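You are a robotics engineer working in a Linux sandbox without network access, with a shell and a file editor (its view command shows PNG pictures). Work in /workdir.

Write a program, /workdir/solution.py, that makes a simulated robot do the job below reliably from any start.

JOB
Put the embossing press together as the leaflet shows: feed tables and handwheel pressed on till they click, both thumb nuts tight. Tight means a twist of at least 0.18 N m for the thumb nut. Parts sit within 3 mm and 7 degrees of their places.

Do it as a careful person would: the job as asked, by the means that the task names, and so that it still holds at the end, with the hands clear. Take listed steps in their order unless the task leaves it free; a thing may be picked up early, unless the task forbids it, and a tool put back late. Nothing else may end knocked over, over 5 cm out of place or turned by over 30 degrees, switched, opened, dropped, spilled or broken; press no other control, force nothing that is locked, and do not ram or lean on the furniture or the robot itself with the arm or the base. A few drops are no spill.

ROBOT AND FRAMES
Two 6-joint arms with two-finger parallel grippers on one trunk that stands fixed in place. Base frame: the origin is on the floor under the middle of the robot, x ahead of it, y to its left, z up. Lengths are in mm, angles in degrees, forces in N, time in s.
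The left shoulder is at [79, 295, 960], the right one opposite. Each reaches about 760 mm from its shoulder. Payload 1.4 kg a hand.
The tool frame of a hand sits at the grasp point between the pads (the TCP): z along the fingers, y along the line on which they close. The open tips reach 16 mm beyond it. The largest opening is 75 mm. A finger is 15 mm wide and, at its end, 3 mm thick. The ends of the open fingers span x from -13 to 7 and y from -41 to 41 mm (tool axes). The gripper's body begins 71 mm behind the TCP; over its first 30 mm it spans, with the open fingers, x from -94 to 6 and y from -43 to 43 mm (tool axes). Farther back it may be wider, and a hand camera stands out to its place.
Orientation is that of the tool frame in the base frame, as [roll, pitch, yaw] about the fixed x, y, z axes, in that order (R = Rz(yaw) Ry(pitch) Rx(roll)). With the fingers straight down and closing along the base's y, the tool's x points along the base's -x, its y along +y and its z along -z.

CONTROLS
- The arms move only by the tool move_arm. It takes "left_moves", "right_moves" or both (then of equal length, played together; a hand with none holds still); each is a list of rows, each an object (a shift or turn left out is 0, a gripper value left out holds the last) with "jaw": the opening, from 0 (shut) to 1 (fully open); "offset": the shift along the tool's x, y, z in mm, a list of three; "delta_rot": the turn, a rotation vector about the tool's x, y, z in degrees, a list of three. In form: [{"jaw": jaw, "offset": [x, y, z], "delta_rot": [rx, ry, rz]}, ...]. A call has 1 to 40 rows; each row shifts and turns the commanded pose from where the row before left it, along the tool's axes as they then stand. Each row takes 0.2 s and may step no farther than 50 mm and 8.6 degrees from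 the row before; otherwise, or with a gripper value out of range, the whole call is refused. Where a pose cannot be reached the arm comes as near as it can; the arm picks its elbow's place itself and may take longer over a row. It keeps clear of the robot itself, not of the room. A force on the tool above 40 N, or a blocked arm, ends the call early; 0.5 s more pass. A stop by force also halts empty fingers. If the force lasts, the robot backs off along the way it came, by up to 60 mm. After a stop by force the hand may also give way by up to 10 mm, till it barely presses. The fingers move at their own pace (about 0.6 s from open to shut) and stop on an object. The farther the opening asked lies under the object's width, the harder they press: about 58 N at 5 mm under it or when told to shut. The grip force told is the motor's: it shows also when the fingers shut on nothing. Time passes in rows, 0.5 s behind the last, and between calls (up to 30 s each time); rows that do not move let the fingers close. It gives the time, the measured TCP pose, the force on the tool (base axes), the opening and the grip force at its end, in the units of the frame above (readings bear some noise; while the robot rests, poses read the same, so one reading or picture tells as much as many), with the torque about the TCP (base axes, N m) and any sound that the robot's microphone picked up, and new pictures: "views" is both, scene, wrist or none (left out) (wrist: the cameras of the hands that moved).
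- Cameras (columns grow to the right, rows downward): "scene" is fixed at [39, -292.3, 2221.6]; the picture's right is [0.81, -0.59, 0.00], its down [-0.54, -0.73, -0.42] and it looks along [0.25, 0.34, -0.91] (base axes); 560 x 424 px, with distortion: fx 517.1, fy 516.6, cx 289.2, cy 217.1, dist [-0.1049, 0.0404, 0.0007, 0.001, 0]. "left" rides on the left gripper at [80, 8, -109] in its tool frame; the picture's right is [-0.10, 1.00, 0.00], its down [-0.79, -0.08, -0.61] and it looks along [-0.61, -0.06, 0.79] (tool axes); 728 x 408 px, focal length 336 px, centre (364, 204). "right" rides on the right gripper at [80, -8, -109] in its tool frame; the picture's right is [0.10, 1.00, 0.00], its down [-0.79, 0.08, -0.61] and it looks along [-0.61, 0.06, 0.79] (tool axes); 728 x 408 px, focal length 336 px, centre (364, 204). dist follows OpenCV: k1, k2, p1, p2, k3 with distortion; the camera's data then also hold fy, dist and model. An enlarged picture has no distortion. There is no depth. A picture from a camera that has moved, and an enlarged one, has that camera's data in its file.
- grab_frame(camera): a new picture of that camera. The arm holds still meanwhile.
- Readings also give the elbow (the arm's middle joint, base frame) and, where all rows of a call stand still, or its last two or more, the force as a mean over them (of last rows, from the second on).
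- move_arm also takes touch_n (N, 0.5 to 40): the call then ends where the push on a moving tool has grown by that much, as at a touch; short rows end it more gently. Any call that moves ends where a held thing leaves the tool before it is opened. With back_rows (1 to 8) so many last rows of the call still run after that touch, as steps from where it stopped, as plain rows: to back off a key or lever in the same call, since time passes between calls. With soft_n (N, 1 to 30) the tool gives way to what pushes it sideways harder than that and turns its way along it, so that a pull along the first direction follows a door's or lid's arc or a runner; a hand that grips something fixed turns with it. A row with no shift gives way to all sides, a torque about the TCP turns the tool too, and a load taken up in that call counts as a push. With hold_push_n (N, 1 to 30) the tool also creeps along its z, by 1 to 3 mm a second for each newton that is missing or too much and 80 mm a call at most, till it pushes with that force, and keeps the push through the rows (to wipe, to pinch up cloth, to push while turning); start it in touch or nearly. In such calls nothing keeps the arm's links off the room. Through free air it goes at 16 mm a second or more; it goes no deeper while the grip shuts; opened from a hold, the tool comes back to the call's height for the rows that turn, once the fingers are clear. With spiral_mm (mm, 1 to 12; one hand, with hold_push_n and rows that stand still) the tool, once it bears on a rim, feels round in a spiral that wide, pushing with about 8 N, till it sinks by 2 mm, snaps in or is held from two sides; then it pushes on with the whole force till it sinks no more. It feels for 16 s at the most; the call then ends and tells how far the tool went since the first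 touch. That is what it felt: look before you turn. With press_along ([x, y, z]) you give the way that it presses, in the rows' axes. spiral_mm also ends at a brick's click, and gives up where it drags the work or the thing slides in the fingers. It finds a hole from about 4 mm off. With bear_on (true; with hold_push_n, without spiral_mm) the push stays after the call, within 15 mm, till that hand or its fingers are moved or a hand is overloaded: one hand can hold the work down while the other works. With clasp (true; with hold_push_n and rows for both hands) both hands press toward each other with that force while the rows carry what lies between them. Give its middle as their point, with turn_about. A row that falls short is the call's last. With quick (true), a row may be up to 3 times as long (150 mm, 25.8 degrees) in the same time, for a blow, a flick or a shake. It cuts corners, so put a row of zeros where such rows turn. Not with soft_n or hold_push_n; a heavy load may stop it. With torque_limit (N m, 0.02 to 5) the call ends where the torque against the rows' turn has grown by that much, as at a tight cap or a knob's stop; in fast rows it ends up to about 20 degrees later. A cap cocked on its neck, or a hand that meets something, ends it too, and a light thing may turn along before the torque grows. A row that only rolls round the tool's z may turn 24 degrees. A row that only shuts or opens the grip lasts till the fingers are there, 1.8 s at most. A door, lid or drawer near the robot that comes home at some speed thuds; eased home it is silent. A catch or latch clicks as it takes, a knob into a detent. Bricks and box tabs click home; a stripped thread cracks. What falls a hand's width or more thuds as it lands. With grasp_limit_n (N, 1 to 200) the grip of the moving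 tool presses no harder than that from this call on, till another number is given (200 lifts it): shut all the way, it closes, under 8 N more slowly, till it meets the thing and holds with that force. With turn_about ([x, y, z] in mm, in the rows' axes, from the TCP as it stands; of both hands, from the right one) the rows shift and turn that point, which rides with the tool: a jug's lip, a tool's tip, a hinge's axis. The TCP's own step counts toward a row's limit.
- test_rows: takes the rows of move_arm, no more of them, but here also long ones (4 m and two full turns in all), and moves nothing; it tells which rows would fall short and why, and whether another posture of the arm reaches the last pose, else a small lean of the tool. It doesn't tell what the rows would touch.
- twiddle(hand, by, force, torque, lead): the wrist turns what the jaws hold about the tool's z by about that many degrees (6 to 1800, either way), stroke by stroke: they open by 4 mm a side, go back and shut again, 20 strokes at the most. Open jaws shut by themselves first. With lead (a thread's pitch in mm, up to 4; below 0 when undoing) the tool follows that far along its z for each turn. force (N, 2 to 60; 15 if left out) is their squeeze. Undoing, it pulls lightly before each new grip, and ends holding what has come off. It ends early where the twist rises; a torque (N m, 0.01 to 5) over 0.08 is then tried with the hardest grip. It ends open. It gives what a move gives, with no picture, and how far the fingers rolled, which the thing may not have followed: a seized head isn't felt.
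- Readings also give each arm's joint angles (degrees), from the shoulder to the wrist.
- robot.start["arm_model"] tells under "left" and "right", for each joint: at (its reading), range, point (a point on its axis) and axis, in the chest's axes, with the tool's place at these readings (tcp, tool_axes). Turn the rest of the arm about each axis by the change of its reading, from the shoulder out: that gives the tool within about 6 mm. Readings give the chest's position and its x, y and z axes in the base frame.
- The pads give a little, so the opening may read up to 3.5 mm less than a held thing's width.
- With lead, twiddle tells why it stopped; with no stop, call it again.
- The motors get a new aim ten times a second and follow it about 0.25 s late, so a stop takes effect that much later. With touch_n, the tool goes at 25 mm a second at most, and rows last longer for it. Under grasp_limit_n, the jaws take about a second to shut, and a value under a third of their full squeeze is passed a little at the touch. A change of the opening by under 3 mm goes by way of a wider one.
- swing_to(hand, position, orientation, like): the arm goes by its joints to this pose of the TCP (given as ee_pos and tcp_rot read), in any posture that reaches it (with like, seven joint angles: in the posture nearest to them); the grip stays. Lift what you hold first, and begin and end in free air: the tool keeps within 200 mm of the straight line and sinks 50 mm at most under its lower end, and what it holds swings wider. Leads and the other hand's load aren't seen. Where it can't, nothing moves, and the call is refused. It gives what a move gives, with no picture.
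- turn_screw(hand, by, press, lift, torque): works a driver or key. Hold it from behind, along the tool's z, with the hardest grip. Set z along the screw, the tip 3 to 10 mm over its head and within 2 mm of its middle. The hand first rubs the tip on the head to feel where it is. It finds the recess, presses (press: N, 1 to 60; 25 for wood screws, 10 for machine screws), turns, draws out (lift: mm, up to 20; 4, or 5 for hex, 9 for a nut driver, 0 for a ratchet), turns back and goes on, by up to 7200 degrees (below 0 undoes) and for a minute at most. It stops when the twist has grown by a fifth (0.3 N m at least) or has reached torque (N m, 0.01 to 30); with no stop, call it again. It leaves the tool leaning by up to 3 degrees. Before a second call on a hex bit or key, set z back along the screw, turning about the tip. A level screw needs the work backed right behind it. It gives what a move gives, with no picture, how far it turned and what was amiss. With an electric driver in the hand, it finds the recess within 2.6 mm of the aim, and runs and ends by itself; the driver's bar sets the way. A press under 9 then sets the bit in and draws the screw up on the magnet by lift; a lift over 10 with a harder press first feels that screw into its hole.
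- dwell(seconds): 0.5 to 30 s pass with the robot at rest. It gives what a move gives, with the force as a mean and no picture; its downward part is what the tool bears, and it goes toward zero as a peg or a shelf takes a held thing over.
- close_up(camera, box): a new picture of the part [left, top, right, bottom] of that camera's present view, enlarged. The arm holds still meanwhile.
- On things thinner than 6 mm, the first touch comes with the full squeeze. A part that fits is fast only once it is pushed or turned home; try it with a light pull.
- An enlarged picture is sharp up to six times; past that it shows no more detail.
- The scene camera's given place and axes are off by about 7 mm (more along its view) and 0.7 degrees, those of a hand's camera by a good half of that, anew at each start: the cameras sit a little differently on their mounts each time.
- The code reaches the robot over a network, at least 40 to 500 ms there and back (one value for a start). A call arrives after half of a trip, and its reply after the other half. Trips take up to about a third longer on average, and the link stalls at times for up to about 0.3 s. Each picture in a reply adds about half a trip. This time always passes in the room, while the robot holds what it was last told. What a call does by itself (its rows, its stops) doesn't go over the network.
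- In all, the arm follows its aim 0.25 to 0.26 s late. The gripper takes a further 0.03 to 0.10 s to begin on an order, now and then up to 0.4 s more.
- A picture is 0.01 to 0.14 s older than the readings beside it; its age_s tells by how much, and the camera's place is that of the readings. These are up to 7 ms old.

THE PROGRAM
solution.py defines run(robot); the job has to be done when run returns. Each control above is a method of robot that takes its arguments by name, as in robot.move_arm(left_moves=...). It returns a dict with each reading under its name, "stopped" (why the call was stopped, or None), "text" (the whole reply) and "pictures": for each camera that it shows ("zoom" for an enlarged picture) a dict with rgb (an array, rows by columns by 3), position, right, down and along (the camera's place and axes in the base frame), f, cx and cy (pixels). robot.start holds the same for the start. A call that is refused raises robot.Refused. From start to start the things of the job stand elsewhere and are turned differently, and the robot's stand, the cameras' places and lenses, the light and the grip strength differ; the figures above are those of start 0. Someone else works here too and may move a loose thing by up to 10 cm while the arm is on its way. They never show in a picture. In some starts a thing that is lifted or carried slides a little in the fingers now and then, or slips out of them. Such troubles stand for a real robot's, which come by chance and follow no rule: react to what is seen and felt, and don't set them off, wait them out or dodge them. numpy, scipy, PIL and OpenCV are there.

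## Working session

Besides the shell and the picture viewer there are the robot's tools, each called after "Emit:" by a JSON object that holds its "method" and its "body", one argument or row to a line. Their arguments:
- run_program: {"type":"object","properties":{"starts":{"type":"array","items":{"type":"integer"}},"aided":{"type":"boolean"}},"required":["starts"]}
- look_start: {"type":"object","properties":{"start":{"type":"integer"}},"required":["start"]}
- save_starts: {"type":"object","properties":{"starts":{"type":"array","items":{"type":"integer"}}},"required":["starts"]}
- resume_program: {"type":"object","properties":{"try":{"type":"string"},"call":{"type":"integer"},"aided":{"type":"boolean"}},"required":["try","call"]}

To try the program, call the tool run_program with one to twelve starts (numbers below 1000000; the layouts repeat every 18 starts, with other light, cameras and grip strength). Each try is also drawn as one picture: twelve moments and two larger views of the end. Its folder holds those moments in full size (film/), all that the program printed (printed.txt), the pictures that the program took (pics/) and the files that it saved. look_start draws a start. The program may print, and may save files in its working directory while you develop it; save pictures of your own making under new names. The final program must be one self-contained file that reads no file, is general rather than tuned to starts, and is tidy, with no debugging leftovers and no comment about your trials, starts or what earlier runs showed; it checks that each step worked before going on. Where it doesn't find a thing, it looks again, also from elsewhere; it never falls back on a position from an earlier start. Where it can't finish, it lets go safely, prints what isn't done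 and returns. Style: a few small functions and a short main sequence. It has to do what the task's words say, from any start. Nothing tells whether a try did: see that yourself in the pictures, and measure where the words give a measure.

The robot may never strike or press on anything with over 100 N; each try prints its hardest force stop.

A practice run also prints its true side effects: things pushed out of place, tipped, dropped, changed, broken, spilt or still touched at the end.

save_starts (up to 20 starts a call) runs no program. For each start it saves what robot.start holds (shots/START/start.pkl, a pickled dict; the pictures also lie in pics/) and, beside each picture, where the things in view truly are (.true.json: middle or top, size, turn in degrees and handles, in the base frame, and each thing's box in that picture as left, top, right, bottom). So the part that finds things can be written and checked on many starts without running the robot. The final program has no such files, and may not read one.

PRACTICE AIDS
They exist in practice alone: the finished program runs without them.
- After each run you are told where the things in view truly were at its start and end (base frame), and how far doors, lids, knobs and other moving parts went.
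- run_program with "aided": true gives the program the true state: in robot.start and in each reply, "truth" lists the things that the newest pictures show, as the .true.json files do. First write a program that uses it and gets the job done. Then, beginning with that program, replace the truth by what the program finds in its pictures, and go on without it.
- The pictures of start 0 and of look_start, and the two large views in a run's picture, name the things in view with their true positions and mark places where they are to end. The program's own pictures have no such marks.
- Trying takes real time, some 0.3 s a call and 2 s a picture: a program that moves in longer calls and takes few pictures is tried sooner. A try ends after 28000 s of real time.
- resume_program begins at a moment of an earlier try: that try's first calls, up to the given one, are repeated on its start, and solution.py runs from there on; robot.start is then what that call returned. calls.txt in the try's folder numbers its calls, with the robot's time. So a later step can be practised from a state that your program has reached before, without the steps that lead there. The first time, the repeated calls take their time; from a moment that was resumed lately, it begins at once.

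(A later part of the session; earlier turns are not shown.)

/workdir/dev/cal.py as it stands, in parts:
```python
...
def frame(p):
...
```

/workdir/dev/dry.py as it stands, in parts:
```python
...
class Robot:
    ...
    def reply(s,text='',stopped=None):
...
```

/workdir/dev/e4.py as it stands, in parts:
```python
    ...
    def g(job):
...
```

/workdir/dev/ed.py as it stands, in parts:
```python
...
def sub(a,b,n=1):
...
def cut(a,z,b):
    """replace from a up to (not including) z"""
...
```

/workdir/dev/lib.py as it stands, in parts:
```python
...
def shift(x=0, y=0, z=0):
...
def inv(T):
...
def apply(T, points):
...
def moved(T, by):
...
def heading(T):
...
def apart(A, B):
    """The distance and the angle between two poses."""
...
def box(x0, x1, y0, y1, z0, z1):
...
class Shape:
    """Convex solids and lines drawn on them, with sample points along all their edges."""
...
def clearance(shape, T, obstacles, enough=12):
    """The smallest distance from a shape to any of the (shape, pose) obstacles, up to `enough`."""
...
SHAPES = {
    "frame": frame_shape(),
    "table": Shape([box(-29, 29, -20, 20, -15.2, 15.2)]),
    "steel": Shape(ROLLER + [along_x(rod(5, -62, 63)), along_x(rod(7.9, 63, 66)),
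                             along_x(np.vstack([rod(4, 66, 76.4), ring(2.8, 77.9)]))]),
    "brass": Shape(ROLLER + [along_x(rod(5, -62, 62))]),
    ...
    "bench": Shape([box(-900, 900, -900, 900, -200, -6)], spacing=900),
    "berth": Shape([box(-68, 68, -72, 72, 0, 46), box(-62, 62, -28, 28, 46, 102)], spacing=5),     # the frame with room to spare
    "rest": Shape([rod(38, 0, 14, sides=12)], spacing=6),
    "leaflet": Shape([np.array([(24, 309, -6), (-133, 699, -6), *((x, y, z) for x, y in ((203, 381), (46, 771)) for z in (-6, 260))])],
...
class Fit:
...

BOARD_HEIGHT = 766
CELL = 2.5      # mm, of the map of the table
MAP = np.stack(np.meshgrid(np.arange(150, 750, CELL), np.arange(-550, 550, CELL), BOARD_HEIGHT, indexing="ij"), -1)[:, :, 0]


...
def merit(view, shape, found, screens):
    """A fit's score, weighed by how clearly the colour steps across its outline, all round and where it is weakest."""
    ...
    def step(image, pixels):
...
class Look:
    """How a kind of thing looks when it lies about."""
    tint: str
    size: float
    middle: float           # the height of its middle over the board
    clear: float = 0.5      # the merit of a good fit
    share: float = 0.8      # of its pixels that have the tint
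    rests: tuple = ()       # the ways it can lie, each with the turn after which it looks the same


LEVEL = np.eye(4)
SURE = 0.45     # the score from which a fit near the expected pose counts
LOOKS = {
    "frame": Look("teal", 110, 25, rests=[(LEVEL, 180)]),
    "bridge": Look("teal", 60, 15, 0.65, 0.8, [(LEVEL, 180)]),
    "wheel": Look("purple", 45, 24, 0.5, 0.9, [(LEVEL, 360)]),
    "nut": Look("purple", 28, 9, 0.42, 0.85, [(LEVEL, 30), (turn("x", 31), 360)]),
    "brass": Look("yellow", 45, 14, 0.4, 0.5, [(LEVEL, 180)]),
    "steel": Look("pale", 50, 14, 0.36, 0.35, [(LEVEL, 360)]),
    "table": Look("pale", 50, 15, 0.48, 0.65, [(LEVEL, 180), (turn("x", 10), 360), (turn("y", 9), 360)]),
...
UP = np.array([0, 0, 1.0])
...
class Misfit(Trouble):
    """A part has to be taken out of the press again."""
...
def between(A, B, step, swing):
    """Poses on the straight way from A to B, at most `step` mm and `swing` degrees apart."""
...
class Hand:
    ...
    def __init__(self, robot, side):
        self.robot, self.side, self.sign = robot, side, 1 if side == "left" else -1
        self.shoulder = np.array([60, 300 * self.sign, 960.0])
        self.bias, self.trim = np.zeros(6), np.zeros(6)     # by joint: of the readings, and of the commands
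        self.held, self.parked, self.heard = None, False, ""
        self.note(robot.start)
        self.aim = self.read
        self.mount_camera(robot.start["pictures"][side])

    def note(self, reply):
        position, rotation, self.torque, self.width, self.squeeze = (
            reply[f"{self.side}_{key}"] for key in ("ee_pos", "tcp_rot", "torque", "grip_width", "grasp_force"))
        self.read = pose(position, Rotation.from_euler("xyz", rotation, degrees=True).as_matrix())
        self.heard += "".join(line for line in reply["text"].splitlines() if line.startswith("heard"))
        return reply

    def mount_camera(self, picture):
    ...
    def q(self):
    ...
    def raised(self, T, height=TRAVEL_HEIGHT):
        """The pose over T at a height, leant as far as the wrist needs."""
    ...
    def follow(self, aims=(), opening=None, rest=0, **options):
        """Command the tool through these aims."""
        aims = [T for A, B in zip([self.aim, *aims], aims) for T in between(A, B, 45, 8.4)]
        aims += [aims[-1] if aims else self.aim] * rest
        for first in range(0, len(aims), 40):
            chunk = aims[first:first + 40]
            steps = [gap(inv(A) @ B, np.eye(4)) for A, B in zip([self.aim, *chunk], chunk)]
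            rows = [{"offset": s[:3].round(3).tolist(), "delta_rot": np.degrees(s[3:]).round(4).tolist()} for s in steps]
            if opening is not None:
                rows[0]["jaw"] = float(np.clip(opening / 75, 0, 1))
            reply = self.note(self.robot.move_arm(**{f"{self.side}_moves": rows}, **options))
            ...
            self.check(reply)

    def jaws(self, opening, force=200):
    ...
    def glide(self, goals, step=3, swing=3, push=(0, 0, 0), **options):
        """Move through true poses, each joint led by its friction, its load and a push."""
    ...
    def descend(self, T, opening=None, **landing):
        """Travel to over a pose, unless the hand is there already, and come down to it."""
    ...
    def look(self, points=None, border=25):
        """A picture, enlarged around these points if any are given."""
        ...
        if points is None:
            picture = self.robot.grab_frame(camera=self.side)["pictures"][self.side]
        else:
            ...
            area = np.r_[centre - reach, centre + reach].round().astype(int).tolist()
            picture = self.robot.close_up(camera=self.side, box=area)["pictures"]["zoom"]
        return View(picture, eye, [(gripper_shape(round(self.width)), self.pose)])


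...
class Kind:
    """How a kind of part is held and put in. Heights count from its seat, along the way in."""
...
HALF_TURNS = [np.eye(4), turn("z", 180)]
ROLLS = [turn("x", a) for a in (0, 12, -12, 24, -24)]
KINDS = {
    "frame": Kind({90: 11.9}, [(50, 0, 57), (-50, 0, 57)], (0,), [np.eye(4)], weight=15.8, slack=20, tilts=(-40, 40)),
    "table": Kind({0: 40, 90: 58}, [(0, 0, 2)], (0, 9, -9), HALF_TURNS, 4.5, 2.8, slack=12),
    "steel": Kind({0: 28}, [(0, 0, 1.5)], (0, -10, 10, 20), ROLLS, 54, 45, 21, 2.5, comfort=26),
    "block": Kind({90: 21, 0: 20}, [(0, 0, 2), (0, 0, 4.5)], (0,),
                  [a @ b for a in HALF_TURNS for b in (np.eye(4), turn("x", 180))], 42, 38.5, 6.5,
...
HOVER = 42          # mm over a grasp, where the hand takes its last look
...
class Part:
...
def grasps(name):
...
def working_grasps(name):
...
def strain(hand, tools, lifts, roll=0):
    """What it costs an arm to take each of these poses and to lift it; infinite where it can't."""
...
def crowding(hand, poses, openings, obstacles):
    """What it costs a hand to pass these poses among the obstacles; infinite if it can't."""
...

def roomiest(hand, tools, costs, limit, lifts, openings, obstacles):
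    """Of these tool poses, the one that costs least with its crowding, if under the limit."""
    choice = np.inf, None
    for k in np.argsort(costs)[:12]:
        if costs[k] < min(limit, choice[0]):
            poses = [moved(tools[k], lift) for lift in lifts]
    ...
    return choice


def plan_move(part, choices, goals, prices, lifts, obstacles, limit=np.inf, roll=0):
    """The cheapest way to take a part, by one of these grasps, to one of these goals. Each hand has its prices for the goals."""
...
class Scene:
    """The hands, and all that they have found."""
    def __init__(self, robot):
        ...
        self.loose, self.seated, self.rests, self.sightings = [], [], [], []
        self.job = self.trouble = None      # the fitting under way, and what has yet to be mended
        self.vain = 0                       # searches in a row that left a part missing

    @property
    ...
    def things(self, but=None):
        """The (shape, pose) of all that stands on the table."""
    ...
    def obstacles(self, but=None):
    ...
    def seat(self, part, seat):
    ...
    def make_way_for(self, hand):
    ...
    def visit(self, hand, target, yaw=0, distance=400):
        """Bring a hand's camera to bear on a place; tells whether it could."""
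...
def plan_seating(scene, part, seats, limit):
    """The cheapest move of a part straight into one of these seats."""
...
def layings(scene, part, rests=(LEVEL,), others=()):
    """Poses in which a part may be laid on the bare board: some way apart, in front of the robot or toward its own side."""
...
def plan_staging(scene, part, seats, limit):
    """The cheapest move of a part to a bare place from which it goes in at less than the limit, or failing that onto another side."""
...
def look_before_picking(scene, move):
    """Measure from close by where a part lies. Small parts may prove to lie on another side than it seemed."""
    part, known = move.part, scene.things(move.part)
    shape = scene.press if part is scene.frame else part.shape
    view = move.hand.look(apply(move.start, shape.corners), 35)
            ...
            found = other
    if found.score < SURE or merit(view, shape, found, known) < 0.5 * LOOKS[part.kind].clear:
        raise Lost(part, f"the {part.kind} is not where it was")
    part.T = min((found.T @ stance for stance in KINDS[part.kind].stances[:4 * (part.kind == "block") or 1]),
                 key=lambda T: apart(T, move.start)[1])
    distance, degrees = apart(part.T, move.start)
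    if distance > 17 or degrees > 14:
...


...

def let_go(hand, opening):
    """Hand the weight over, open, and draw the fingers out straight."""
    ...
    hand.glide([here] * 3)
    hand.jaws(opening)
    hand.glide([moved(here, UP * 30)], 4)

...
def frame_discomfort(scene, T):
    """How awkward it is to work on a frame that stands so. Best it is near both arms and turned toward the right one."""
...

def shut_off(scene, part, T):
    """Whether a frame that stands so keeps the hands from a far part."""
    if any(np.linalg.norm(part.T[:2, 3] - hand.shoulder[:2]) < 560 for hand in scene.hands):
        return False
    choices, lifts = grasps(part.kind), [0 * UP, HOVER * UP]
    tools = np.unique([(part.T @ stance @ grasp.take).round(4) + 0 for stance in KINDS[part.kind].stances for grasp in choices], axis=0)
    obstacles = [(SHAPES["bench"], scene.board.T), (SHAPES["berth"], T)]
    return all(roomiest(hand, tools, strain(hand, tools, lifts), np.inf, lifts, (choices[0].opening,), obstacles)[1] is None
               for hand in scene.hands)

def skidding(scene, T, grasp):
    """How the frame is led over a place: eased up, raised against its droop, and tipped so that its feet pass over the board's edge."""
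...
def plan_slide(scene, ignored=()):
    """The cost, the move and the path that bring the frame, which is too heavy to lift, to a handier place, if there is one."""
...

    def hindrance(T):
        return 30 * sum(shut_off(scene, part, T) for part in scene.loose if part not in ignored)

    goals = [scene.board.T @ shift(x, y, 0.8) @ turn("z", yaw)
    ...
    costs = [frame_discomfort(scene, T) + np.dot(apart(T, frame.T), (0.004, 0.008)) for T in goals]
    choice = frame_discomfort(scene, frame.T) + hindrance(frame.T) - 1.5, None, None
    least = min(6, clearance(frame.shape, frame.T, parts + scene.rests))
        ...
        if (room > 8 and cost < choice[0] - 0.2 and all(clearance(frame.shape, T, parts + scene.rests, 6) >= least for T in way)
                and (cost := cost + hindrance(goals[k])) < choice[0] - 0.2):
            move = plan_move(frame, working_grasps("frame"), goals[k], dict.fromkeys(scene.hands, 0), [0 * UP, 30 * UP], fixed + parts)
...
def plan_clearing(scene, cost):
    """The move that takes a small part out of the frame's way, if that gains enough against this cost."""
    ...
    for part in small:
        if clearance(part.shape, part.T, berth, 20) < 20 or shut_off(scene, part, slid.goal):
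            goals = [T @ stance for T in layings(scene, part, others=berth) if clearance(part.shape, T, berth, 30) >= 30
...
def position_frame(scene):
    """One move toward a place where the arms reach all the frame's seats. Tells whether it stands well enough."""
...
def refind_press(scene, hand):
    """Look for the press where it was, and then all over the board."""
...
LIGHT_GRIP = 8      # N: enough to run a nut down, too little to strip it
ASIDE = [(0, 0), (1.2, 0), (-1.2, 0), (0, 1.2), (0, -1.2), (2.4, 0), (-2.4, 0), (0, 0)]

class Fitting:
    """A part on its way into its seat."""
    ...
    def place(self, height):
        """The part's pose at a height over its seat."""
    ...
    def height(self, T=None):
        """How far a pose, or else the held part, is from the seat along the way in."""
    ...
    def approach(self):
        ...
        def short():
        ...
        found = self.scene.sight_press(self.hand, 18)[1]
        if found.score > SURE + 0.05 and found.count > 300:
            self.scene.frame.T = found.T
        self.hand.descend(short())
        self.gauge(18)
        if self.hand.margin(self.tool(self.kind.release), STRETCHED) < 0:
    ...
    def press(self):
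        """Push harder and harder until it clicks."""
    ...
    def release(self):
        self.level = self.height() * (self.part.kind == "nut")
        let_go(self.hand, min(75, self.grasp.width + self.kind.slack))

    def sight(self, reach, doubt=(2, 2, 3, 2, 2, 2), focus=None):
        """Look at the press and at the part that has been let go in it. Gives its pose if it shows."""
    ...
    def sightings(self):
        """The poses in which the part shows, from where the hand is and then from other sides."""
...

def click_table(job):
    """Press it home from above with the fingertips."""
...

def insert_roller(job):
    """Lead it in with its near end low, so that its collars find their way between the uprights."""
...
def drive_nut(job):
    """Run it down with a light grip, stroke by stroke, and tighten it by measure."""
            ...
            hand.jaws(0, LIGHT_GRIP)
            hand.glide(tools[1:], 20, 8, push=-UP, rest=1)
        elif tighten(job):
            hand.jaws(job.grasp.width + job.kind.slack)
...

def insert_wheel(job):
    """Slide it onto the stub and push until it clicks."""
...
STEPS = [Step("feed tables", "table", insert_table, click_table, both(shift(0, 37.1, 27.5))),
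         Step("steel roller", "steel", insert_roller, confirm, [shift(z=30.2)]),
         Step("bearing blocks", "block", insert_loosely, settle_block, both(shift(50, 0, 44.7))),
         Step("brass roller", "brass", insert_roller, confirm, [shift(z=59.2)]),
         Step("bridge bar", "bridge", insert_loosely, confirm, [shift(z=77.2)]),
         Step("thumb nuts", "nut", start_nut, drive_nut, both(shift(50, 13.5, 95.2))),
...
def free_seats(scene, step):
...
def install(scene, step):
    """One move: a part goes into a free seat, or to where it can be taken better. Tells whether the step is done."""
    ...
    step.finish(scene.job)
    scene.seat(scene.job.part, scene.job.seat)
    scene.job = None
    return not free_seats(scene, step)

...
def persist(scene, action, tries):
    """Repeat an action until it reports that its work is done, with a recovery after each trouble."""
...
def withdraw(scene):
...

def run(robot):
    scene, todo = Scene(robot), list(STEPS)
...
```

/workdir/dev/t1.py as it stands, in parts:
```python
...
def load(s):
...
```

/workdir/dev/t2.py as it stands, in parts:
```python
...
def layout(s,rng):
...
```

```bash
cd /workdir && cat dev/ed.py dev/t1.py dev/t2.py dev/dry.py dev/smoke.py | head -220
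```

```text
import glob
def sub(a,b,n=1):
    hits=[f for f in sorted(glob.glob('/workdir/src/*.py')) if a in open(f).read()]
    assert len(hits)==1 and open(hits[0]).read().count(a)==n,(a[:80],hits)
    s=open(hits[0]).read(); open(hits[0],'w').write(s.replace(a,b))
def cut(a,z,b):
    """replace from a up to (not including) z"""
    hits=[f for f in sorted(glob.glob('/workdir/src/*.py')) if a in open(f).read()]
    assert len(hits)==1,(a,hits); s=open(hits[0]).read(); assert s.count(a)==1,a
    i=s.index(a); j=s.index(z,i+1) if z else len(s); open(hits[0],'w').write(s[:i]+b+s[j:])
import sys,pickle,json,time; sys.path.insert(0,'/workdir/dev')
from lib import *
np.set_printoptions(precision=1,suppress=True,linewidth=160)
class R: pass
def load(s):
    r=R(); r.start=pickle.load(open(f'/workdir/shots/{s}/start.pkl','rb')); T={}
    for c in ('left','right','scene'):
        for t in json.load(open(f'/workdir/shots/{s}/pics/000_{c}.true.json'))['things']: T[(t['name'],*t['centre'])]=t
    return r,list(T.values())
def dots(im,v,shape,T,col,**k):
    for u in v.edges(shape,T,**k)[1]: cv2.circle(im,(int(u[0]*8),int(u[1]*8)),5,col,-1,cv2.LINE_AA,3)
if __name__=='__main__':
  ims=[]
  for s in range(18):
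    r,truth=load(s)
    for side in ('left','right'):
        h=Hand(r,side); v=View(r.start['pictures'][side],h.pose@h.mount,h.screens()); t=time.time()
        b=spot_board(v); B=[t for t in truth if 'board' in t['name']]
        n=len(v.edges(SHAPES['board'],b.T,outline_only=True)[0])
        print(s,side,round(b.score,2),n,b.T[:3,3],np.degrees(gap(b.T,np.eye(4))[3:]),B and B[0]['centre'],round(time.time()-t,1))
        im=v.rgb[:,:,::-1].copy(); dots(im,v,SHAPES['board'],b.T,(0,0,255),outline_only=True); ims.append(cv2.resize(im[::-1,::-1],None,fx=.4,fy=.4,interpolation=cv2.INTER_AREA))
  cv2.imwrite('dev/a.png',np.vstack([np.hstack(ims[i:i+6]) for i in range(0,36,6)]))
"""offline: planner on true layouts"""
from t1 import *
NAMES={'press frame':'frame','steel roller':'steel','brass roller':'brass','bearing block':'block','bridge bar':'bridge','feed table':'table','thumb nut':'nut','handwheel':'wheel'}
def layout(s,rng):
    r,truth=load(s); P=[]
    B=[t['centre'] for t in truth if 'board' in t['name']]; bx,by=B[0][:2] if B else {2:(545,-50),3:(495,-50)}[s]
    for t in truth:
        k=NAMES.get(t['name'])
        if k in (None,'steel','brass','wheel'): continue
        R=turn('z',t['yaw'])
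        if t['tilt']>=80: R=R@turn('y',90)
        elif k in('block','nut') and t['tilt']>5 and max(abs(t['centre'][0]-bx)-110,abs(t['centre'][1]-by)-285)>-8:
            d=np.array([t['centre'][0]-bx,t['centre'][1]-by,0.]); d=np.sign(d)*((abs(d[0])-110>abs(d[1])-285)==np.array([1,0,2])); R=spin(np.cross(UP,d)*np.radians(t['tilt']))@R
        elif k=='block' and t['tilt']>25: R=R@turn('x' if t['tilt']<33 else 'y',t['tilt']*rng.choice([-1,1]))
        elif k=='nut' and t['tilt']>25: R=turn('z',rng.uniform(0,360))@turn('x',t['tilt'])
        elif k!='frame': R=turn('y',-t['tilt'])@R
        P.append(Part(k,pose(t['centre'])@R@pose(-SHAPES[k].middle)))
    B=[t['centre'] for t in truth if 'board' in t['name']]; bx,by=B[0][:2] if B else {2:(545,-50),3:(495,-50)}[s]
    for k,o in (('steel',(6,190,780)),('brass',(71,190,780)),('wheel',(-4,-245,790))): P.append(Part(k,shift(bx+o[0],by+o[1],o[2])@turn('z',-90)))
    F=[p for p in P if p.kind=='frame'][0]; P.remove(F)
    return [Hand(r,x) for x in ('left','right')],shift(bx,by,766),F.T,P
STEPS=[('table',shift(0,37.1,27.5)),('table',shift(0,-37.1,27.5)),('steel',shift(0,0,30.2)),('block',shift(50,0,44.7)),('block',shift(-50,0,44.7)),('brass',shift(0,0,59.2)),('bridge',shift(0,0,77.2)),('nut',shift(50,13.5,95.2)),('nut',shift(-50,-13.5,95.2)),('wheel',shift(75,0,30.2))]
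def evaluate(H,B,F,P,clear=False):
    P=list(P); seated=[]; out=[]; todo=list(STEPS)
    while todo:
        k=todo[0][0]; K=KINDS[k]; seats=[s for n,s in todo if n==k]; way=F[:3,:3]@K.way; m=Move()
        goals=np.array([F@s@S for s in seats for S in K.stances])
        for p in [p for p in P if p.kind==k]:
            obs=[(SHAPES[n],B) for n in ('bench','board','leaflet')]+[(SHAPES['frame'],F)]+seated+[(q.shape,q.T) for q in P if q is not p and (not clear or np.linalg.norm((q.T-F)[:2,3])>120)]
            n=plan_move(H,p,working_grasps(k),goals,0,[way*K.release,way*(K.release+12),way*(K.entry+14)],obs,min(m.cost,30),K.roll)
            if n.cost<m.cost: m=n
        if m.hand:
            i=min(range(len(todo)),key=lambda i:(todo[i][0]!=k,apart(F@todo[i][1],m.goal)[0])); P.remove(m.part); out.append(f'{k[:3]} {m.hand.side[0]}{m.grasp.tilt:+3d} {m.cost:4.1f}')
        else: i=0; P.remove([p for p in P if p.kind==k][0]); out.append(f'{k[:3]} ---------')
        seated.append((SHAPES[k],F@todo.pop(i)[1]))
    return out
if __name__=='__main__':
    rng=np.random.default_rng(0)
    for s in map(int,sys.argv[2:]):
        H,B,F,P=layout(s,rng); t=time.time(); F=shift(min(F[0,3],B[0,3]+45),F[1,3],766.5)@turn('z',float(sys.argv[1]))
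        print(f'{s:2d}',F[:2,3].round(),'|'.join(evaluate(H,B,F,P,True)),round(time.time()-t),flush=True)
"""offline: whole control flow on an ideal robot with stubbed vision and random troubles"""
import sys,traceback,numpy as np,lib
from lib import *
from t2 import layout
from t1 import load
s,chance=int(sys.argv[1]),float(sys.argv[2]); rng=np.random.default_rng(int(sys.argv[3]) if sys.argv[3:] else 0)
r,_=load(s); H,B,F,P=layout(s,np.random.default_rng(s)); SC=[]; want=[0]; ALL=list(P)
class Robot:
    class Refused(Exception): pass
    start=r.start; T={h.side:h.read for h in H}; w={'left':75,'right':75}; n=0; tq=0; slow=0
    def reply(s,text='',stopped=None):
        s.n+=1; d=dict(text=text,stopped=stopped)
        for k,T in s.T.items(): d.update({k+'_ee_pos':T[:3,3],k+'_tcp_rot':Rotation.from_matrix(T[:3,:3]).as_euler('xyz',True),k+'_torque':[0,0,s.tq],k+'_grip_width':s.w[k],k+'_grasp_force':20*(s.w[k]==want[0])})
        return d
    def move_arm(s,**k):
        side='left' if 'left_moves' in k else 'right'; rows=k[side+'_moves']; assert 1<=len(rows)<=40; text=''; st=[f.name for f in traceback.extract_stack()]
        for row in rows:
            assert np.linalg.norm(row['offset'])<=50 and np.linalg.norm(row['delta_rot'])<=8.6
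            s.T[side]=s.T[side]@pose(row['offset'],spin(np.radians(row['delta_rot']))[:3,:3])
            if 'jaw' in row: s.w[side]=row['jaw']*75 or want[0]
        h=[h for h in SC[0].hands if h.side==side][0]
        if 'press' in st: text='heard: a snap'
        if h.held and h.held.kind!='frame' and rng.random()<chance: s.w[side]=0; print('  (slip)',st[-4:-1])
        s.slow=s.slow+1 if 'tighten' in st else 0; s.tq=0.05*s.slow
        return s.reply(text,'force' if rng.random()<chance/2 else None)
    def swing_to(s,hand,position,orientation): s.T[hand]=pose(position,Rotation.from_euler('xyz',orientation,True).as_matrix()); return s.reply()
    def dwell(s,seconds): return s.reply()
class V:
    pass
Hand.look=lambda self,*a:V(); Hand.give=lambda *a:np.zeros(6); lib.FRICTION=FRICTION*0
lib.locate=lambda v,shape,T,*a:Fit(T,.8*(rng.random()>chance),None,999); lib.merit=lambda *a:1; lib.recognise=lambda *a:Fit(np.eye(4))
lib.fit=lambda v,shape,T,*a,**k:Fit(moved(T,-UP*.5*(shape is SHAPES['nut'] and not k.get('expected') is not None and SC[0].job.level>.4)),.8,None,999)
def survey(self): self.board.T,self.frame.T,self.loose=B,F,list(P); self.rests=[(SHAPES['rest'],B@shift(75,-195))]; return True
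def search(self,near=None):
    for p in ALL:
        if p not in self.loose+self.seated: p.T=HOME[p]; self.loose.append(p)
HOME={p:p.T for p in P}; Scene.survey,Scene.search=survey,search; Scene.find_press=lambda *a:True
oi=Scene.__init__; Scene.__init__=lambda self,r:(SC.append(self),oi(self,r))[1]
op=lib.pick
def pick(scene,m): want[0]=m.grasp.width; print(m.part.kind[:3]+'>'*(m.seat is None),end=' ',flush=True); return op(scene,m)
lib.pick=pick
oh=Fitting.holds; Fitting.holds=lambda self:(oh(self),self.part.kind=='nut' and rng.random()<.7)[1]
def watch(f):
    def g(*a):
        try: return f(*a)
        except Trouble: raise
        except Exception: traceback.print_exc(); raise
    return g
for n in ('install','recover','position_frame','free_hand'): setattr(lib,n,watch(getattr(lib,n)))
R=Robot(); lib.run(R); print(R.n,[h.parked for h in SC[0].hands])
"""offline smoke test: a fake robot that replays the start pictures"""
import pickle,runpy,os,sys
os.makedirs('/tmp/smoke_start0',exist_ok=True); os.chdir('/tmp/smoke_start0')
class Done(BaseException): pass
class R:
    class Refused(Exception): pass
    start=pickle.load(open('/workdir/shots/0/start.pkl','rb')); n=0
    def __getattr__(s,name):
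        def f(**k):
            s.n+=1
            if s.n>14: raise Done
            r=dict(s.start); r['stopped']=None; r['pictures']=dict(r['pictures'],zoom=r['pictures'][k.get('camera','left')]); return r
        return f
try: runpy.run_path('/workdir/solution.py')['run'](R())
except Done: print('smoke ok')
```

```bash
cd /workdir && cat > /tmp/p1.py <<'P'
import sys; sys.path.insert(0,'/workdir/dev')
from ed import *
# sounds
sub('''        self.held, self.parked, self.heard = None, False, ""
''','''        self.held, self.parked = None, False
        self.heard, self.clicks = "", 0     # the sounds since it last took a part, and all the clicks that have held
''')
sub('''        self.heard += "".join(line for line in reply["text"].splitlines() if line.startswith("heard"))
        return reply
''','''        return self.listen(reply)

    def listen(self, reply):
        sounds = "".join(line for line in reply["text"].splitlines() if line.startswith("heard"))
        self.heard += sounds
        self.clicks += sounds.count("snap") - sounds.count("pop")
        return reply
''')
sub('''self.robot.grab_frame(camera=self.side)["pictures"]''','''self.listen(self.robot.grab_frame(camera=self.side))["pictures"]''')
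sub('''self.robot.close_up(camera=self.side, box=area)["pictures"]''','''self.listen(self.robot.close_up(camera=self.side, box=area))["pictures"]''')
# chunks
cut('''        aims = [T for A, B in zip([self.aim, *aims], aims) for T in between(A, B, 45, 8.4)]''','''            steps = [gap''',
'''        aims = [*aims, *[aims[-1] if aims else self.aim] * rest]
        while aims:
            aims = [T for A, B in zip([self.aim, *aims], aims) for T in between(A, B, 45, 8.4)]
            chunk, aims = aims[:40], aims[40:]
''')
# steel
sub('''"steel": Kind({0: 28}, [(0, 0, 1.5)], (0, -10, 10, 20), ROLLS, 54, 45, 21, 2.5, comfort=26),''',
    '''"steel": Kind({0: 28}, [(0, 0, 2.5)], (0, -10, 10, 20), ROLLS, 54, 45, 22, 2.5, comfort=26),''')
sub('''HALF_TURNS, 4.5, 2.8, slack=12)''','''HALF_TURNS, 4.5, 2, slack=12)''')
cut('''def let_go(hand, opening):''','''    hand.jaws(opening)
    hand.glide([moved(here, UP * 30)], 4)''','''def let_go(hand, opening, borne=True):
    """Hand the weight over to what bears the part, open, and draw the fingers out straight."""
    part, hand.held = hand.held, None
    part.T, part.grip, here = hand.pose @ part.grip, None, hand.pose
    if borne:
        hand.glide([here] * 3)
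''')
sub('''        self.level = self.height() * (self.part.kind == "nut")
        let_go(self.hand, min(75, self.grasp.width + self.kind.slack))
''','''        """The steel roller has to slide down the slots by itself: between the feed tables the fingers would prise these off."""
        self.level = self.height() * (self.part.kind == "nut")
        let_go(self.hand, min(75, self.grasp.width + self.kind.slack), borne=self.part.kind != "steel")
''')
sub('''    rests: tuple = ()       # the ways it can lie, each with the turn after which it looks the same
''','''    rests: tuple = ()       # the ways it can lie, each with the turn after which it looks the same
    sure: float = SURE
''')
sub('''LEVEL = np.eye(4)
SURE = 0.45     # the score from which a fit near the expected pose counts
LOOKS''','''LOOKS''')
sub('''BOARD_HEIGHT = 766
''','''BOARD_HEIGHT = 766
LEVEL = np.eye(4)
SURE = 0.45     # the score from which a fit near the expected pose counts
''')
sub('''0.36, 0.35, [(LEVEL, 360)]),''','''0.36, 0.35, [(LEVEL, 360)], sure=0.33),''')
sub('''    if found.score < SURE or merit(view, shape, found, known) < 0.5 * LOOKS[part.kind].clear:''',
    '''    if found.score < look.sure or merit(view, shape, found, known) < 0.5 * look.clear:''')
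sub('''    part, known = move.part, scene.things(move.part)
''','''    part, known, look = move.part, scene.things(move.part), LOOKS[move.part.kind]
''')
sub('''    part.T = min((found.T @ stance for stance in KINDS[part.kind].stances[:4 * (part.kind == "block") or 1]),
                 key=lambda T: apart(T, move.start)[1])
''','''    part.T = min((found.T @ stance for stance in KINDS[part.kind].stances), key=lambda T: apart(T, move.start)[1])
''')
# room beside the frame
sub('''    "berth": Shape([box(-68, 68, -72, 72, 0, 46), box(-62, 62, -28, 28, 46, 102)], spacing=5),     # the frame with room to spare
''','''    "berth": Shape([box(-68, 68, -72, 72, 0, 46), box(-68, 68, -28, 28, 46, 102), box(68, 84, -12, 12, 18, 42)],
                   spacing=5),      # the press with room to spare
''')
sub('''    """Whether a frame that stands so keeps the hands from a far part."""
    if any(np.linalg.norm(part.T[:2, 3] - hand.shoulder[:2]) < 560 for hand in scene.hands):
        return False
''','''    """Whether a frame that stands so keeps the hands from a part that lies far off or close beside it."""
    far = all(np.linalg.norm(part.T[:2, 3] - hand.shoulder[:2]) > 560 for hand in scene.hands)
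    if not far and clearance(part.shape, part.T, [(SHAPES["berth"], T)], 40) >= 40:
        return False
''')
# moved press
sub('''        if found.score > SURE + 0.05 and found.count > 300:
            self.scene.frame.T = found.T
        self.hand.descend(short())
''','''        if found.count > 300 and found.score > SURE + 0.05:
            self.scene.frame.T = found.T
        elif found.count > 300 and found.score < SURE - 0.05:
            refind_press(self.scene, self.hand)
            self.scene.make_way_for(self.hand)
        self.hand.descend(short())
''')
# tables
cut('''def click_table(job):''','''def insert_roller(job):''','''def press_table(job):
    """Press it home from above with the fingertips."""
    hand, top = job.hand, job.place(PRESSING_HEIGHT) @ job.grasp.T
    hand.jaws(6)
    hand.descend(moved(top, UP * 4), tries=2, tolerance=1.5)
    hand.glide([top], 2)
    job.press()
    hand.glide([moved(top, UP * 20)], 4)


def click_table(job):
    for _ in range(2):
        if not job.hand.clicked:
            press_table(job)
    if not job.hand.clicked:
        next(job.sightings())
        raise Misfit("the feed table does not click")


def secure_tables(scene):
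    """Press the feed tables home again if one has been heard to pop off. Tells whether all clicks hold."""
    def sound():
        return sum(hand.clicks for hand in scene.hands) >= sum(part.kind in ("table", "wheel") for part in scene.seated)

    for part in scene.seated:
        if part.kind == "table" and not sound():
            top = Part("table", scene.frame.T @ part.seat @ shift(z=PRESSING_HEIGHT))
            move = plan_move(top, working_grasps("table"), top.T @ np.array(HALF_TURNS), dict.fromkeys(scene.hands, 0),
                             [0 * UP, HOVER * UP], scene.obstacles())
            if move.hand:
                move.seat = inv(scene.frame.T) @ move.goal @ shift(z=-PRESSING_HEIGHT)
                job, move.hand.heard = Fitting(scene, move), ""
                scene.make_way_for(job.hand)
                job.hand.descend(moved(move.goal @ move.grasp.T, UP * 20), 60)
                job.sight(18)
                press_table(job)
    return sound()


''')
sub('''ASIDE = [''','''PRESSING_HEIGHT = 20.2      # of a grasp over a feed table's seat, at which the fingertips are on its top
ASIDE = [''')
# nuts
sub('''            hand.glide(tools[1:], 20, 8, push=-UP, rest=1)
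        elif''','''            with suppress(Trouble):     # the fingers slip round a nut that is down
                hand.glide(tools[1:], 20, 8, push=-UP, rest=1)
        elif''')
sub('''def insert_wheel(job):''','''def retighten(scene):
    """Try both nuts once more, since the bridge may settle under one while the other is tightened."""
    for job in scene.done:
        if job.part.kind == "nut":
            scene.make_way_for(job.hand)
            scene.visit(job.hand, job.place(0)[:3, 3], 0, 260)
            drive_nut(job)
    return True


def insert_wheel(job):''')
sub('''        self.job = self.trouble = None      # the fitting under way, and what has yet to be mended
''','''        self.job = self.trouble = None      # the fitting under way, and what has yet to be mended
        self.done = []                      # the fittings before it
''')
sub('''    scene.seat(scene.job.part, scene.job.seat)
''','''    scene.seat(scene.job.part, scene.job.seat)
    scene.done.append(scene.job)
''')
cut('''def run(robot):''',None,'''def carry_out(scene, step):
    """Do a step of the leaflet; tells whether it and all before it hold."""
    if step.kind in ("table", "steel"):
        persist(scene, lambda: position_frame(scene), 9)
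    return (persist(scene, lambda: install(scene, step), 16)
            and (step.kind != "nut" or persist(scene, lambda: retighten(scene), 4))
            and persist(scene, lambda: secure_tables(scene), 3))


def run(robot):
    scene, todo = Scene(robot), list(STEPS)
    if persist(scene, scene.survey, 3) and persist(scene, scene.take_stock, 3):
        while todo and carry_out(scene, todo[0]):
            todo.pop(0)
    withdraw(scene)
    print(f"Not done: {', '.join(step.title for step in todo)}." if todo else "The press is put together.")
''')
P
python3 /tmp/p1.py && cat src/[0-9]*.py > dev/lib.py && cd dev && (python3 t4.py 0 1 2 3 4 5 6 7 8 > /tmp/t4a.txt & python3 t4.py 9 10 11 12 13 14 15 16 17 > /tmp/t4b.txt; wait; cat /tmp/t4a.txt /tmp/t4b.txt)
```

```text
 0 [480. 100.]|CARRY h8 l-10 c0 [480. 128.] y-105 d17 (6s)|ta l2|ta l3|CARRY h7 l-10 c0 [368.  44.] y-75 d3 (14s)|st l2|bl r5|bl r12|br l1|BR r3|nu r1|nu r4|wh r1 21
 1 [501.  65.]|CARRY h9 l-10 c1 [374. -20.] y120 d4 (4s)|ta l0|ta l1|st l2|bl r3|bl l3|br l1|BR r1|nu r1|nu r1|wh r1 13
 2 [590. -46.]|CARRY h8 r-30 c3 [482. -36.] y-90 d26 (3s)|ta l3|ta r5|CARRY h7 r-10 c0 [468. -78.] y-75 d5 (8s)|st l6|bl r3|bl>r15|bl r3|br l16e44|BR>r5|BR r0|nu r3|nu r7|wh r1 26
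 3 [573. -43.]|CLEAR nut[429.  16.]|CARRY h9 r-30 c4 [ 502. -106.] y-90 d24 (19s)|ta r3|ta r3|CARRY h7 r-10 c0 [ 418. -106.] y-75 d3 (26s)|st l5|bl r3|bl>r13e42|bl r3|br l9|BR r4|nu r1|nu r2|wh r1 44
 4 [445. -24.]|CARRY h8 l-30 c3 [416. -50.] y-75 d2 (4s)|ta l2|ta r3|st l3|bl r3|bl r4|br l2|BR r0|nu r1|nu r1|wh r1 13
 5 [407.  69.]|CARRY h8 l0 c0 [346.  50.] y120 d3 (3s)|ta l0|ta l7|st l2|bl l4|bl r4|br l1|BR r1|nu r1|nu l2|wh r4 16
 6 [465.  30.]|CARRY h8 r-10 c1 [388.   8.] y-60 d2 (3s)|ta l0|ta l1|st l2|bl l3|bl r3|br l1|BR r0|nu r1|nu r2|wh r1 11
 7 [562. 147.]|CLEAR block[379. 188.]|CARRY h10 l-20 c5 [382.   2.] y120 d5 (18s)|ta l0|ta l4|st l2|bl l3|bl r5|br l1|BR r1|nu l1|nu r4|wh r3 29
 8 [449.  24.]|CARRY h8 r-10 c0 [388.   8.] y-45 d2 (2s)|ta l1|ta l4|st l2|bl l3|bl>r9|bl r4|br l1|BR r0|nu r1|nu r2|wh r1 24
 9 [ 530. -112.]|CARRY h9 r-10 c2 [522. -72.] y-105 d74 (20s)|ta r3|ta r4|CARRY h7 r-10 c1 [452. -86.] y-75 d5 (44s)|st r5|bl r3|bl r7|br l6|BR r1|nu r1|nu r7|wh r1 54
10 [514.  89.]|CARRY h8 l-20 c1 [410.   2.] y135 d8 (3s)|ta l0|ta l1|st l2|bl l3|bl r5|br l1|BR r1|nu r1|nu r5|wh r1 13
11 [389.  58.]|CARRY h8 l0 c0 [368.  22.] y-75 d0 (1s)|ta l0|ta l4|st l2|bl r3|bl l4|br l1|BR r0|nu r1|nu l2|wh r1 9
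12 [380.   0.]|CARRY h8 r0 c0 [394.  28.] y-75 d3 (5s)|ta l1|ta>l3|ta l3|st l2|bl l4|bl r5|br l1|BR r2|nu r2|nu>r4|nu l1|wh r1 50
13 [519.  -1.]|CARRY h8 l-20 c1 [480. -56.] y-75 d20 (12s)|ta l3|ta r6|CLEAR block[357. 110.]|CLEAR block[357. 176.]|CARRY h7 r-10 c0 [382. -14.] y-75 d0 (39s)|st l2|bl l3|bl l5|br l1|BR r0|nu r1|nu r12|wh r1 45
14 [437. -38.]|CARRY h9 l-30 c3 [408. -36.] y-75 d2 (3s)|ta l2|ta r2|st l2|bl r3|bl>r9|bl l3|br l1|BR r1|nu r1|nu r1|wh r1 18
15 [ 528. -113.]|CARRY h9 r0 c4 [ 466. -128.] y-60 d10 (6s)|ta r1|ta r6|st r5|bl r5|bl>r10|bl r3|br r13|BR r1|nu r1|nu>r5|nu r2|wh r1 38
16 [505.  60.]|CARRY h8 l-10 c0 [468.  78.] y-105 d17 (1s)|ta l4|ta l4e45|CLEAR nut[457. 226.]|CLEAR block[457. 314.]|CLEAR block[589. -16.]|CARRY h7 r-20 c2 [468. -90.] y-75 d6 (21s)|st l6|bl l9|bl>r13|bl r3|br l13|BR>r14|BR r2|nu r3|nu>l5|nu r4|wh r1 35
17 [430. -50.]|ta r1|ta l3|CARRY h8 r0 c0 [346. -64.] y-75 d1 (3s)|st l2|bl r4|bl l4|br l0|BR r0|nu r1|nu r4|wh r1 10
```

```bash
cd /workdir/dev && cat > t7.py <<'P'
from t2 import layout
from t1 import *
import lib
def reach(sc,part,T,obst):
    choices,lifts=grasps(part.kind),[0*UP,HOVER*UP]
    tools=np.unique([(part.T@s@g.take).round(4)+0 for s in KINDS[part.kind].stances for g in choices],axis=0); out=[]
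    for h in sc.hands:
        c=strain(h,tools,lifts)
        for n,k in enumerate(np.argsort(c)):
            if c[k]==np.inf: break
            P=[moved(tools[k],l) for l in lifts]; P.append(h.raised(P[-1],P[-1][2,3]+45))
            x=crowding(h,P,(choices[0].opening,),[(SHAPES['bench'],sc.board.T)]+obst)
            if x<np.inf: out.append(f'{h.side[0]}#{n} c{c[k]+x:.0f}'); break
    return out
for s in map(int,sys.argv[1:]):
    H,B,F,P=layout(s,np.random.default_rng(s)); r,_=load(s); sc=Scene(r); sc.board.T=B; sc.frame.T=F; sc.loose=P
    print(s,F[:2,3].round(),round(heading(F)),'discomfort',round(frame_discomfort(sc,F)))
    for p in P:
        if shut_off(sc,p,F): print('   ',p.kind,p.T[:2,3].round(),apply(inv(F),p.T[:3,3]).round(),'berth',reach(sc,p,F,[(SHAPES['berth'],F)]),'frame',reach(sc,p,F,[(SHAPES['frame'],F)]),'none',reach(sc,p,F,[]))
P
python3 t7.py 0 1 2 3 4 5 6 7 8 9 10 11 12 13 14 15 16 17
```

```text
0 [480. 100.] -90 discomfort 20
1 [501.  65.] 87 discomfort 52
2 [590. -46.] -112 discomfort 283
3 [573. -43.] 3 discomfort 268
4 [445. -24.] -177 discomfort 43
5 [407.  69.] 80 discomfort 6
6 [465.  30.] 51 discomfort 14
7 [562. 147.] -95 discomfort 96
8 [449.  24.] -18 discomfort 37
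9 [ 530. -112.] -177 discomfort 94
10 [514.  89.] 47 discomfort 40
11 [389.  58.] -90 discomfort 6
12 [380.   0.] -90 discomfort 1
    block [398. -98.] [98. 18.  9.] berth ['r#36 c1'] frame ['l#0 c1', 'r#4 c4'] none ['l#0 c1', 'r#0 c0']
13 [519.  -1.] -69 discomfort 92
14 [437. -38.] 166 discomfort 20
15 [ 528. -113.] 175 discomfort 86
16 [505.  60.] -52 discomfort 93
    block [619. -38.] [147.  29.   9.] berth [] frame ['l#4 c17', 'r#0 c9'] none ['l#4 c17', 'r#0 c9']
17 [430. -50.] -90 discomfort 2
```

```bash
cd /workdir && cat > /tmp/p2.py <<'P'
import sys; sys.path.insert(0,'/workdir/dev')
from ed import *
sub('''def roomiest(hand, tools, costs, limit, lifts, openings, obstacles):''','''def roomiest(hand, tools, costs, limit, lifts, openings, obstacles, count=12):''')
sub('''    for k in np.argsort(costs)[:12]:
        if costs[k] < min''','''    for k in np.argsort(costs)[:count]:
        if costs[k] < min''')
sub('''(choices[0].opening,), obstacles)[1] is None''','''(choices[0].opening,), obstacles, 48)[1] is None''')
P
python3 /tmp/p2.py && cat src/[0-9]*.py > dev/lib.py && cd dev && cat > t8.py <<'P'
from t1 import *
import glob
f=glob.glob('/workdir/runs/022_start208/o07*_l_frame.pkl')[0]; p=pickle.load(open(sorted(glob.glob('/workdir/runs/022_start208/o0[5-7]*_l_steel.pkl'))[0],'rb'))
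r,_=load(10); sc=Scene(r); sc.board.T=p['board']; sc.frame.T=p['frame']; sc.loose=[Part(k,T) for k,T,g in p['loose']]
for k,s in p['seated']: q=Part(k,None); sc.loose.append(q); sc.seat(q,s)
print([(q.kind,q.T[:2,3].round(),shut_off(sc,q,sc.frame.T)) for q in sc.loose])
c,m,_=plan_slide(sc); print(c,m and (m.goal[:2,3],heading(m.goal))); cl=plan_clearing(sc,c); print(cl.hand and (cl.part.kind,cl.goal[:2,3]))
P
python3 t8.py; python3 dry.py 10 0 | tail -3; python3 dry.py 4 0.01 3 | tail -12
```

```text
[('steel', array([450., 289.]), False), ('block', array([307., 156.]), False), ('block', array([307.,  64.]), False), ('bridge', array([ 525., -100.]), False), ('nut', array([ 391., -194.]), False), ('brass', array([523., 288.]), False), ('wheel', array([ 446., -152.]), False), ('nut', array([ 494., -241.]), False)]
-0.4715831029745452 None
None
Trouble: 'NoneType' object has no attribute 'level'.
Not done: thumb nuts, handwheel.
378 [True, True]
fra> tab Trouble: the left arm: force.
tab tab ste blo blo Trouble: the right arm: force.
bra bri nut Trouble: the right arm: force.
nut Trouble: 'NoneType' object has no attribute 'level'.
Trouble: the right arm: force.
Trouble: 'NoneType' object has no attribute 'level'.
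Trouble: 'NoneType' object has no attribute 'level'.
Not done: thumb nuts, handwheel.
383 [True, True]
```

```bash
cd /workdir/dev && sed -i 's/SC\[0\].job.level>.4/SC[0].job is not None and SC[0].job.level>.4/' dry.py && cat > t9.py <<'P'
from t1 import *
import glob
exec(open('t7.py').read().split('for s in map')[0].split('import lib')[1])
for name in ('o094_s_block','o098_l_frame'):
    p=pickle.load(open(f'/workdir/runs/022_start208/{name}.pkl','rb'))
    r,_=load(10); sc=Scene(r); sc.board.T=p['board']; sc.frame.T=p['frame']; sc.loose=[Part(k,T) for k,T,g in p['loose']]
    for k,s in p['seated']: q=Part(k,None); sc.loose.append(q); sc.seat(q,s)
    if name<'o095':
        q=[q for q in sc.loose if q.kind=='block' and q.T[2,3]>790][0]; sc.seat(q,shift(50,0,44.7))
    b=[q for q in sc.loose if q.kind=='block'][0]; seats=free_seats(sc,STEPS[2])
    print(b.T[:3,3],apply(inv(sc.frame.T),b.T[:3,3]),heading(b.T)-heading(sc.frame.T),shut_off(sc,b,sc.frame.T),reach(sc,b,sc.frame.T,[(SHAPES['berth'],sc.frame.T)]),reach(sc,b,sc.frame.T,sc.obstacles(b)))
    print('direct',plan_seating(sc,b,seats,np.inf).cost,'stage',plan_staging(sc,b,seats,18).cost,plan_staging(sc,b,seats,np.inf).cost)
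    T0=b.T
    for T in layings(sc,b):
        b.T=T; print(T[:2,3].round(),round(heading(T)),round(plan_seating(sc,b,seats,np.inf).cost,1),end='; ')
    b.T=T0; print()
P
python3 t9.py
```

```text
[306.8  64.1 769.3] [96.1 13.3  0.1] 29.57656272500668 False ['r#21 c9'] ['l#66 c7', 'r#21 c9']
direct inf stage 13.004420260275715 13.004420260275715
[368. 153.] 133 6.4; [371. 219.] 133 6.4; [433. 129.] 133 6.4; [373. 285.] 133 6.3; [498.  82.] 133 7.0; [436. 195.] 133 6.4; [368. 153.] 178 6.7; [371. 219.] 178 6.4; [434. 151.] 178 6.6; [373. 285.] 178 6.5; [499. 104.] 178 6.8; [437. 216.] 178 6.5; [368. 153.] 88 6.3; [371. 219.] 88 6.3; [434. 151.] 88 6.4; [373. 285.] 88 6.3; [499. 104.] 88 7.8; [437. 216.] 88 6.3; [368. 153.] -137 6.4; [371. 219.] -137 6.3; [433. 129.] -137 6.4; [373. 285.] -137 6.3; [498.  82.] -137 7.8; [436. 195.] -137 6.3; Traceback (most recent call last):
  File "/workdir/dev/t9.py", line 10, in <module>
    b=[q for q in sc.loose if q.kind=='block'][0]; seats=free_seats(sc,STEPS[2])
      ~~~~~~~~~~~~~~~~~~~~~~~~~~~~~~~~~~~~~~~~^^^
IndexError: list index out of range
```

```bash
cd /workdir && cat > /tmp/p3.py <<'P'
import sys; sys.path.insert(0,'/workdir/dev')
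from ed import *
cut('''def shut_off(scene, part, T):''','''def skidding(''','''def hindrance(scene, part, T):
    """The cost, up to 30, of a frame that stands so being in the way to a part that lies far off or close beside it."""
    bench, berth = [(SHAPES["bench"], scene.board.T)], [(SHAPES["berth"], T)]
    far = all(np.linalg.norm(part.T[:2, 3] - hand.shoulder[:2]) > 560 for hand in scene.hands)
    if not far and clearance(part.shape, part.T, berth, 40) >= 40:
        return 0
    choices, lifts = grasps(part.kind), [0 * UP, HOVER * UP]
    tools = np.unique([(part.T @ stance @ grasp.take).round(4) + 0 for stance in KINDS[part.kind].stances for grasp in choices], axis=0)
    strains = {hand: strain(hand, tools, lifts) for hand in scene.hands}
    free, beside = (min(roomiest(hand, tools, costs, np.inf, lifts, (choices[0].opening,), obstacles, 48)[0] for hand, costs in strains.items())
                    for obstacles in (bench, bench + berth))
    return np.clip(5 * (beside - free - 2), 0, 30) if free < np.inf else 0


''')
sub('''    def hindrance(T):
        return 30 * sum(shut_off(scene, part, T) for part in scene.loose if part not in ignored)
''','''    def in_the_way(T):
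        return sum(hindrance(scene, part, T) for part in scene.loose if part not in ignored)
''')
sub('''+ hindrance(frame.T) - 1.5''','''+ in_the_way(frame.T) - 1.5''')
sub('''cost + hindrance(goals[k])''','''cost + in_the_way(goals[k])''')
sub('''or shut_off(scene, part, slid.goal):''','''or hindrance(scene, part, slid.goal) > 3:''')
P
python3 /tmp/p3.py && cat src/[0-9]*.py > dev/lib.py && cd dev && sed -i 's/shut_off(sc,q,/hindrance(sc,q,/' t8.py && python3 t8.py && (python3 t4.py 0 1 2 3 4 5 6 7 8 > /tmp/t4a.txt & python3 t4.py 9 10 11 12 13 14 15 16 17 > /tmp/t4b.txt; wait; cat /tmp/t4a.txt /tmp/t4b.txt)
```

```text
[('steel', array([450., 289.]), 0), ('block', array([307., 156.]), 0), ('block', array([307.,  64.]), np.float64(0.0)), ('bridge', array([ 525., -100.]), np.float64(0.0)), ('nut', array([ 391., -194.]), 0), ('brass', array([523., 288.]), 0), ('wheel', array([ 446., -152.]), 0), ('nut', array([ 494., -241.]), 0)]
-0.4715831029745452 None
None
 0 [480. 100.]|CARRY h8 l-10 c0 [480. 128.] y-105 d17 (5s)|ta l2|ta l3|CARRY h7 l-10 c0 [368.  44.] y-75 d3 (13s)|st l2|bl r5|bl r12|br l1|BR r3|nu r1|nu r4|wh r1 19
 1 [501.  65.]|CARRY h9 l-10 c1 [374. -20.] y120 d4 (4s)|ta l0|ta l1|st l2|bl r3|bl l3|br l1|BR r1|nu r1|nu r1|wh r1 12
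 2 [590. -46.]|CARRY h8 r-30 c3 [468. -36.] y-45 d27 (6s)|ta l3|ta l4|CARRY h7 r-10 c0 [468. -78.] y-75 d5 (11s)|st l6|bl r3|bl>r15|bl r3|br l16e44|BR>r5|BR r0|nu r3|nu r7|wh r1 28
 3 [573. -43.]|CLEAR nut[429.  16.]|CARRY h9 r-30 c4 [ 502. -106.] y-90 d24 (17s)|ta r3|ta r3|CARRY h7 r-10 c0 [ 418. -106.] y-75 d3 (24s)|st l5|bl r3|bl>r13e42|bl r3|br l9|BR r4|nu r1|nu r2|wh r1 40
 4 [445. -24.]|CARRY h8 l-30 c3 [416. -50.] y-75 d2 (5s)|ta l2|ta r3|st l3|bl r3|bl r4|br l2|BR r0|nu r1|nu r1|wh r1 12
 5 [407.  69.]|CARRY h8 l0 c0 [346.  50.] y120 d3 (4s)|ta l0|ta l7|st l2|bl l4|bl r4|br l1|BR r1|nu r1|nu l2|wh r4 15
 6 [465.  30.]|CARRY h8 r-10 c1 [388.   8.] y-60 d2 (3s)|ta l0|ta l1|st l2|bl l3|bl r3|br l1|BR r0|nu r1|nu r2|wh r1 10
 7 [562. 147.]|CLEAR block[379. 188.]|CARRY h10 l-20 c5 [382.   2.] y120 d5 (16s)|ta l0|ta l4|st l2|bl l3|bl r5|br l1|BR r1|nu l1|nu r4|wh r3 25
 8 [449.  24.]|CARRY h8 r-10 c0 [388.   8.] y-45 d2 (2s)|ta l1|ta l4|st l2|bl l3|bl>r9|bl r4|br l1|BR r0|nu r1|nu r2|wh r1 27
 9 [ 530. -112.]|CARRY h9 r-10 c2 [522. -72.] y-105 d75 (17s)|ta r3|ta r4|CARRY h7 r-10 c1 [452. -86.] y-75 d5 (42s)|st r5|bl r3|bl r7|br l6|BR r1|nu r1|nu r7|wh r1 52
10 [514.  89.]|CARRY h8 l-20 c1 [396.   2.] y135 d6 (3s)|ta l0|ta l1|st l2|bl l3|bl>r6|bl r4|br l1|BR r1|nu r1|nu r4|wh r1 19
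11 [389.  58.]|CARRY h8 l0 c0 [368.  22.] y-75 d0 (1s)|ta l0|ta l4|st l2|bl r3|bl l4|br l1|BR r0|nu r1|nu l2|wh r1 8
12 [380.   0.]|ta r3|ta>l3|ta l3|st l2|bl r4|bl l6|br l1|BR r0|nu r1|nu>r4|nu l1|wh r4 37
13 [519.  -1.]|CARRY h8 l-20 c1 [480. -56.] y-75 d20 (10s)|ta l3|ta r6|CLEAR block[357. 110.]|CLEAR block[357. 176.]|CARRY h7 r-10 c0 [382. -14.] y-75 d0 (30s)|st l2|bl l3|bl l5|br l1|BR r0|nu r1|nu r12|wh r1 36
14 [437. -38.]|CARRY h9 l-30 c3 [408. -36.] y-75 d2 (3s)|ta l2|ta r2|st l2|bl r3|bl>r9|bl l3|br l1|BR r1|nu r1|nu r1|wh r1 19
15 [ 528. -113.]|CARRY h9 r0 c4 [ 466. -128.] y-60 d10 (7s)|ta r1|ta r6|CARRY h7 r0 c0 [368. -30.] y-45 d4 (13s)|st l2|bl r3|bl>r9|bl r3|br l1|BR r1|nu r1|nu r12|wh r1 28
16 [505.  60.]|CARRY h8 l-10 c0 [468.  78.] y-105 d17 (1s)|ta l4|ta l4e45|CLEAR nut[457. 226.]|CLEAR block[457. 314.]|CLEAR block[589. -16.]|CARRY h7 r-20 c2 [468. -90.] y-75 d6 (22s)|st l6|bl l9|bl>r13|bl r3|br l13|BR>r14|BR r2|nu r3|nu>l5|nu r4|wh r1 35
17 [430. -50.]|ta r1|ta l3|CARRY h8 r0 c0 [346. -64.] y-75 d1 (3s)|st l2|bl r4|bl l4|br l0|BR r0|nu r1|nu r4|wh r1 9
```

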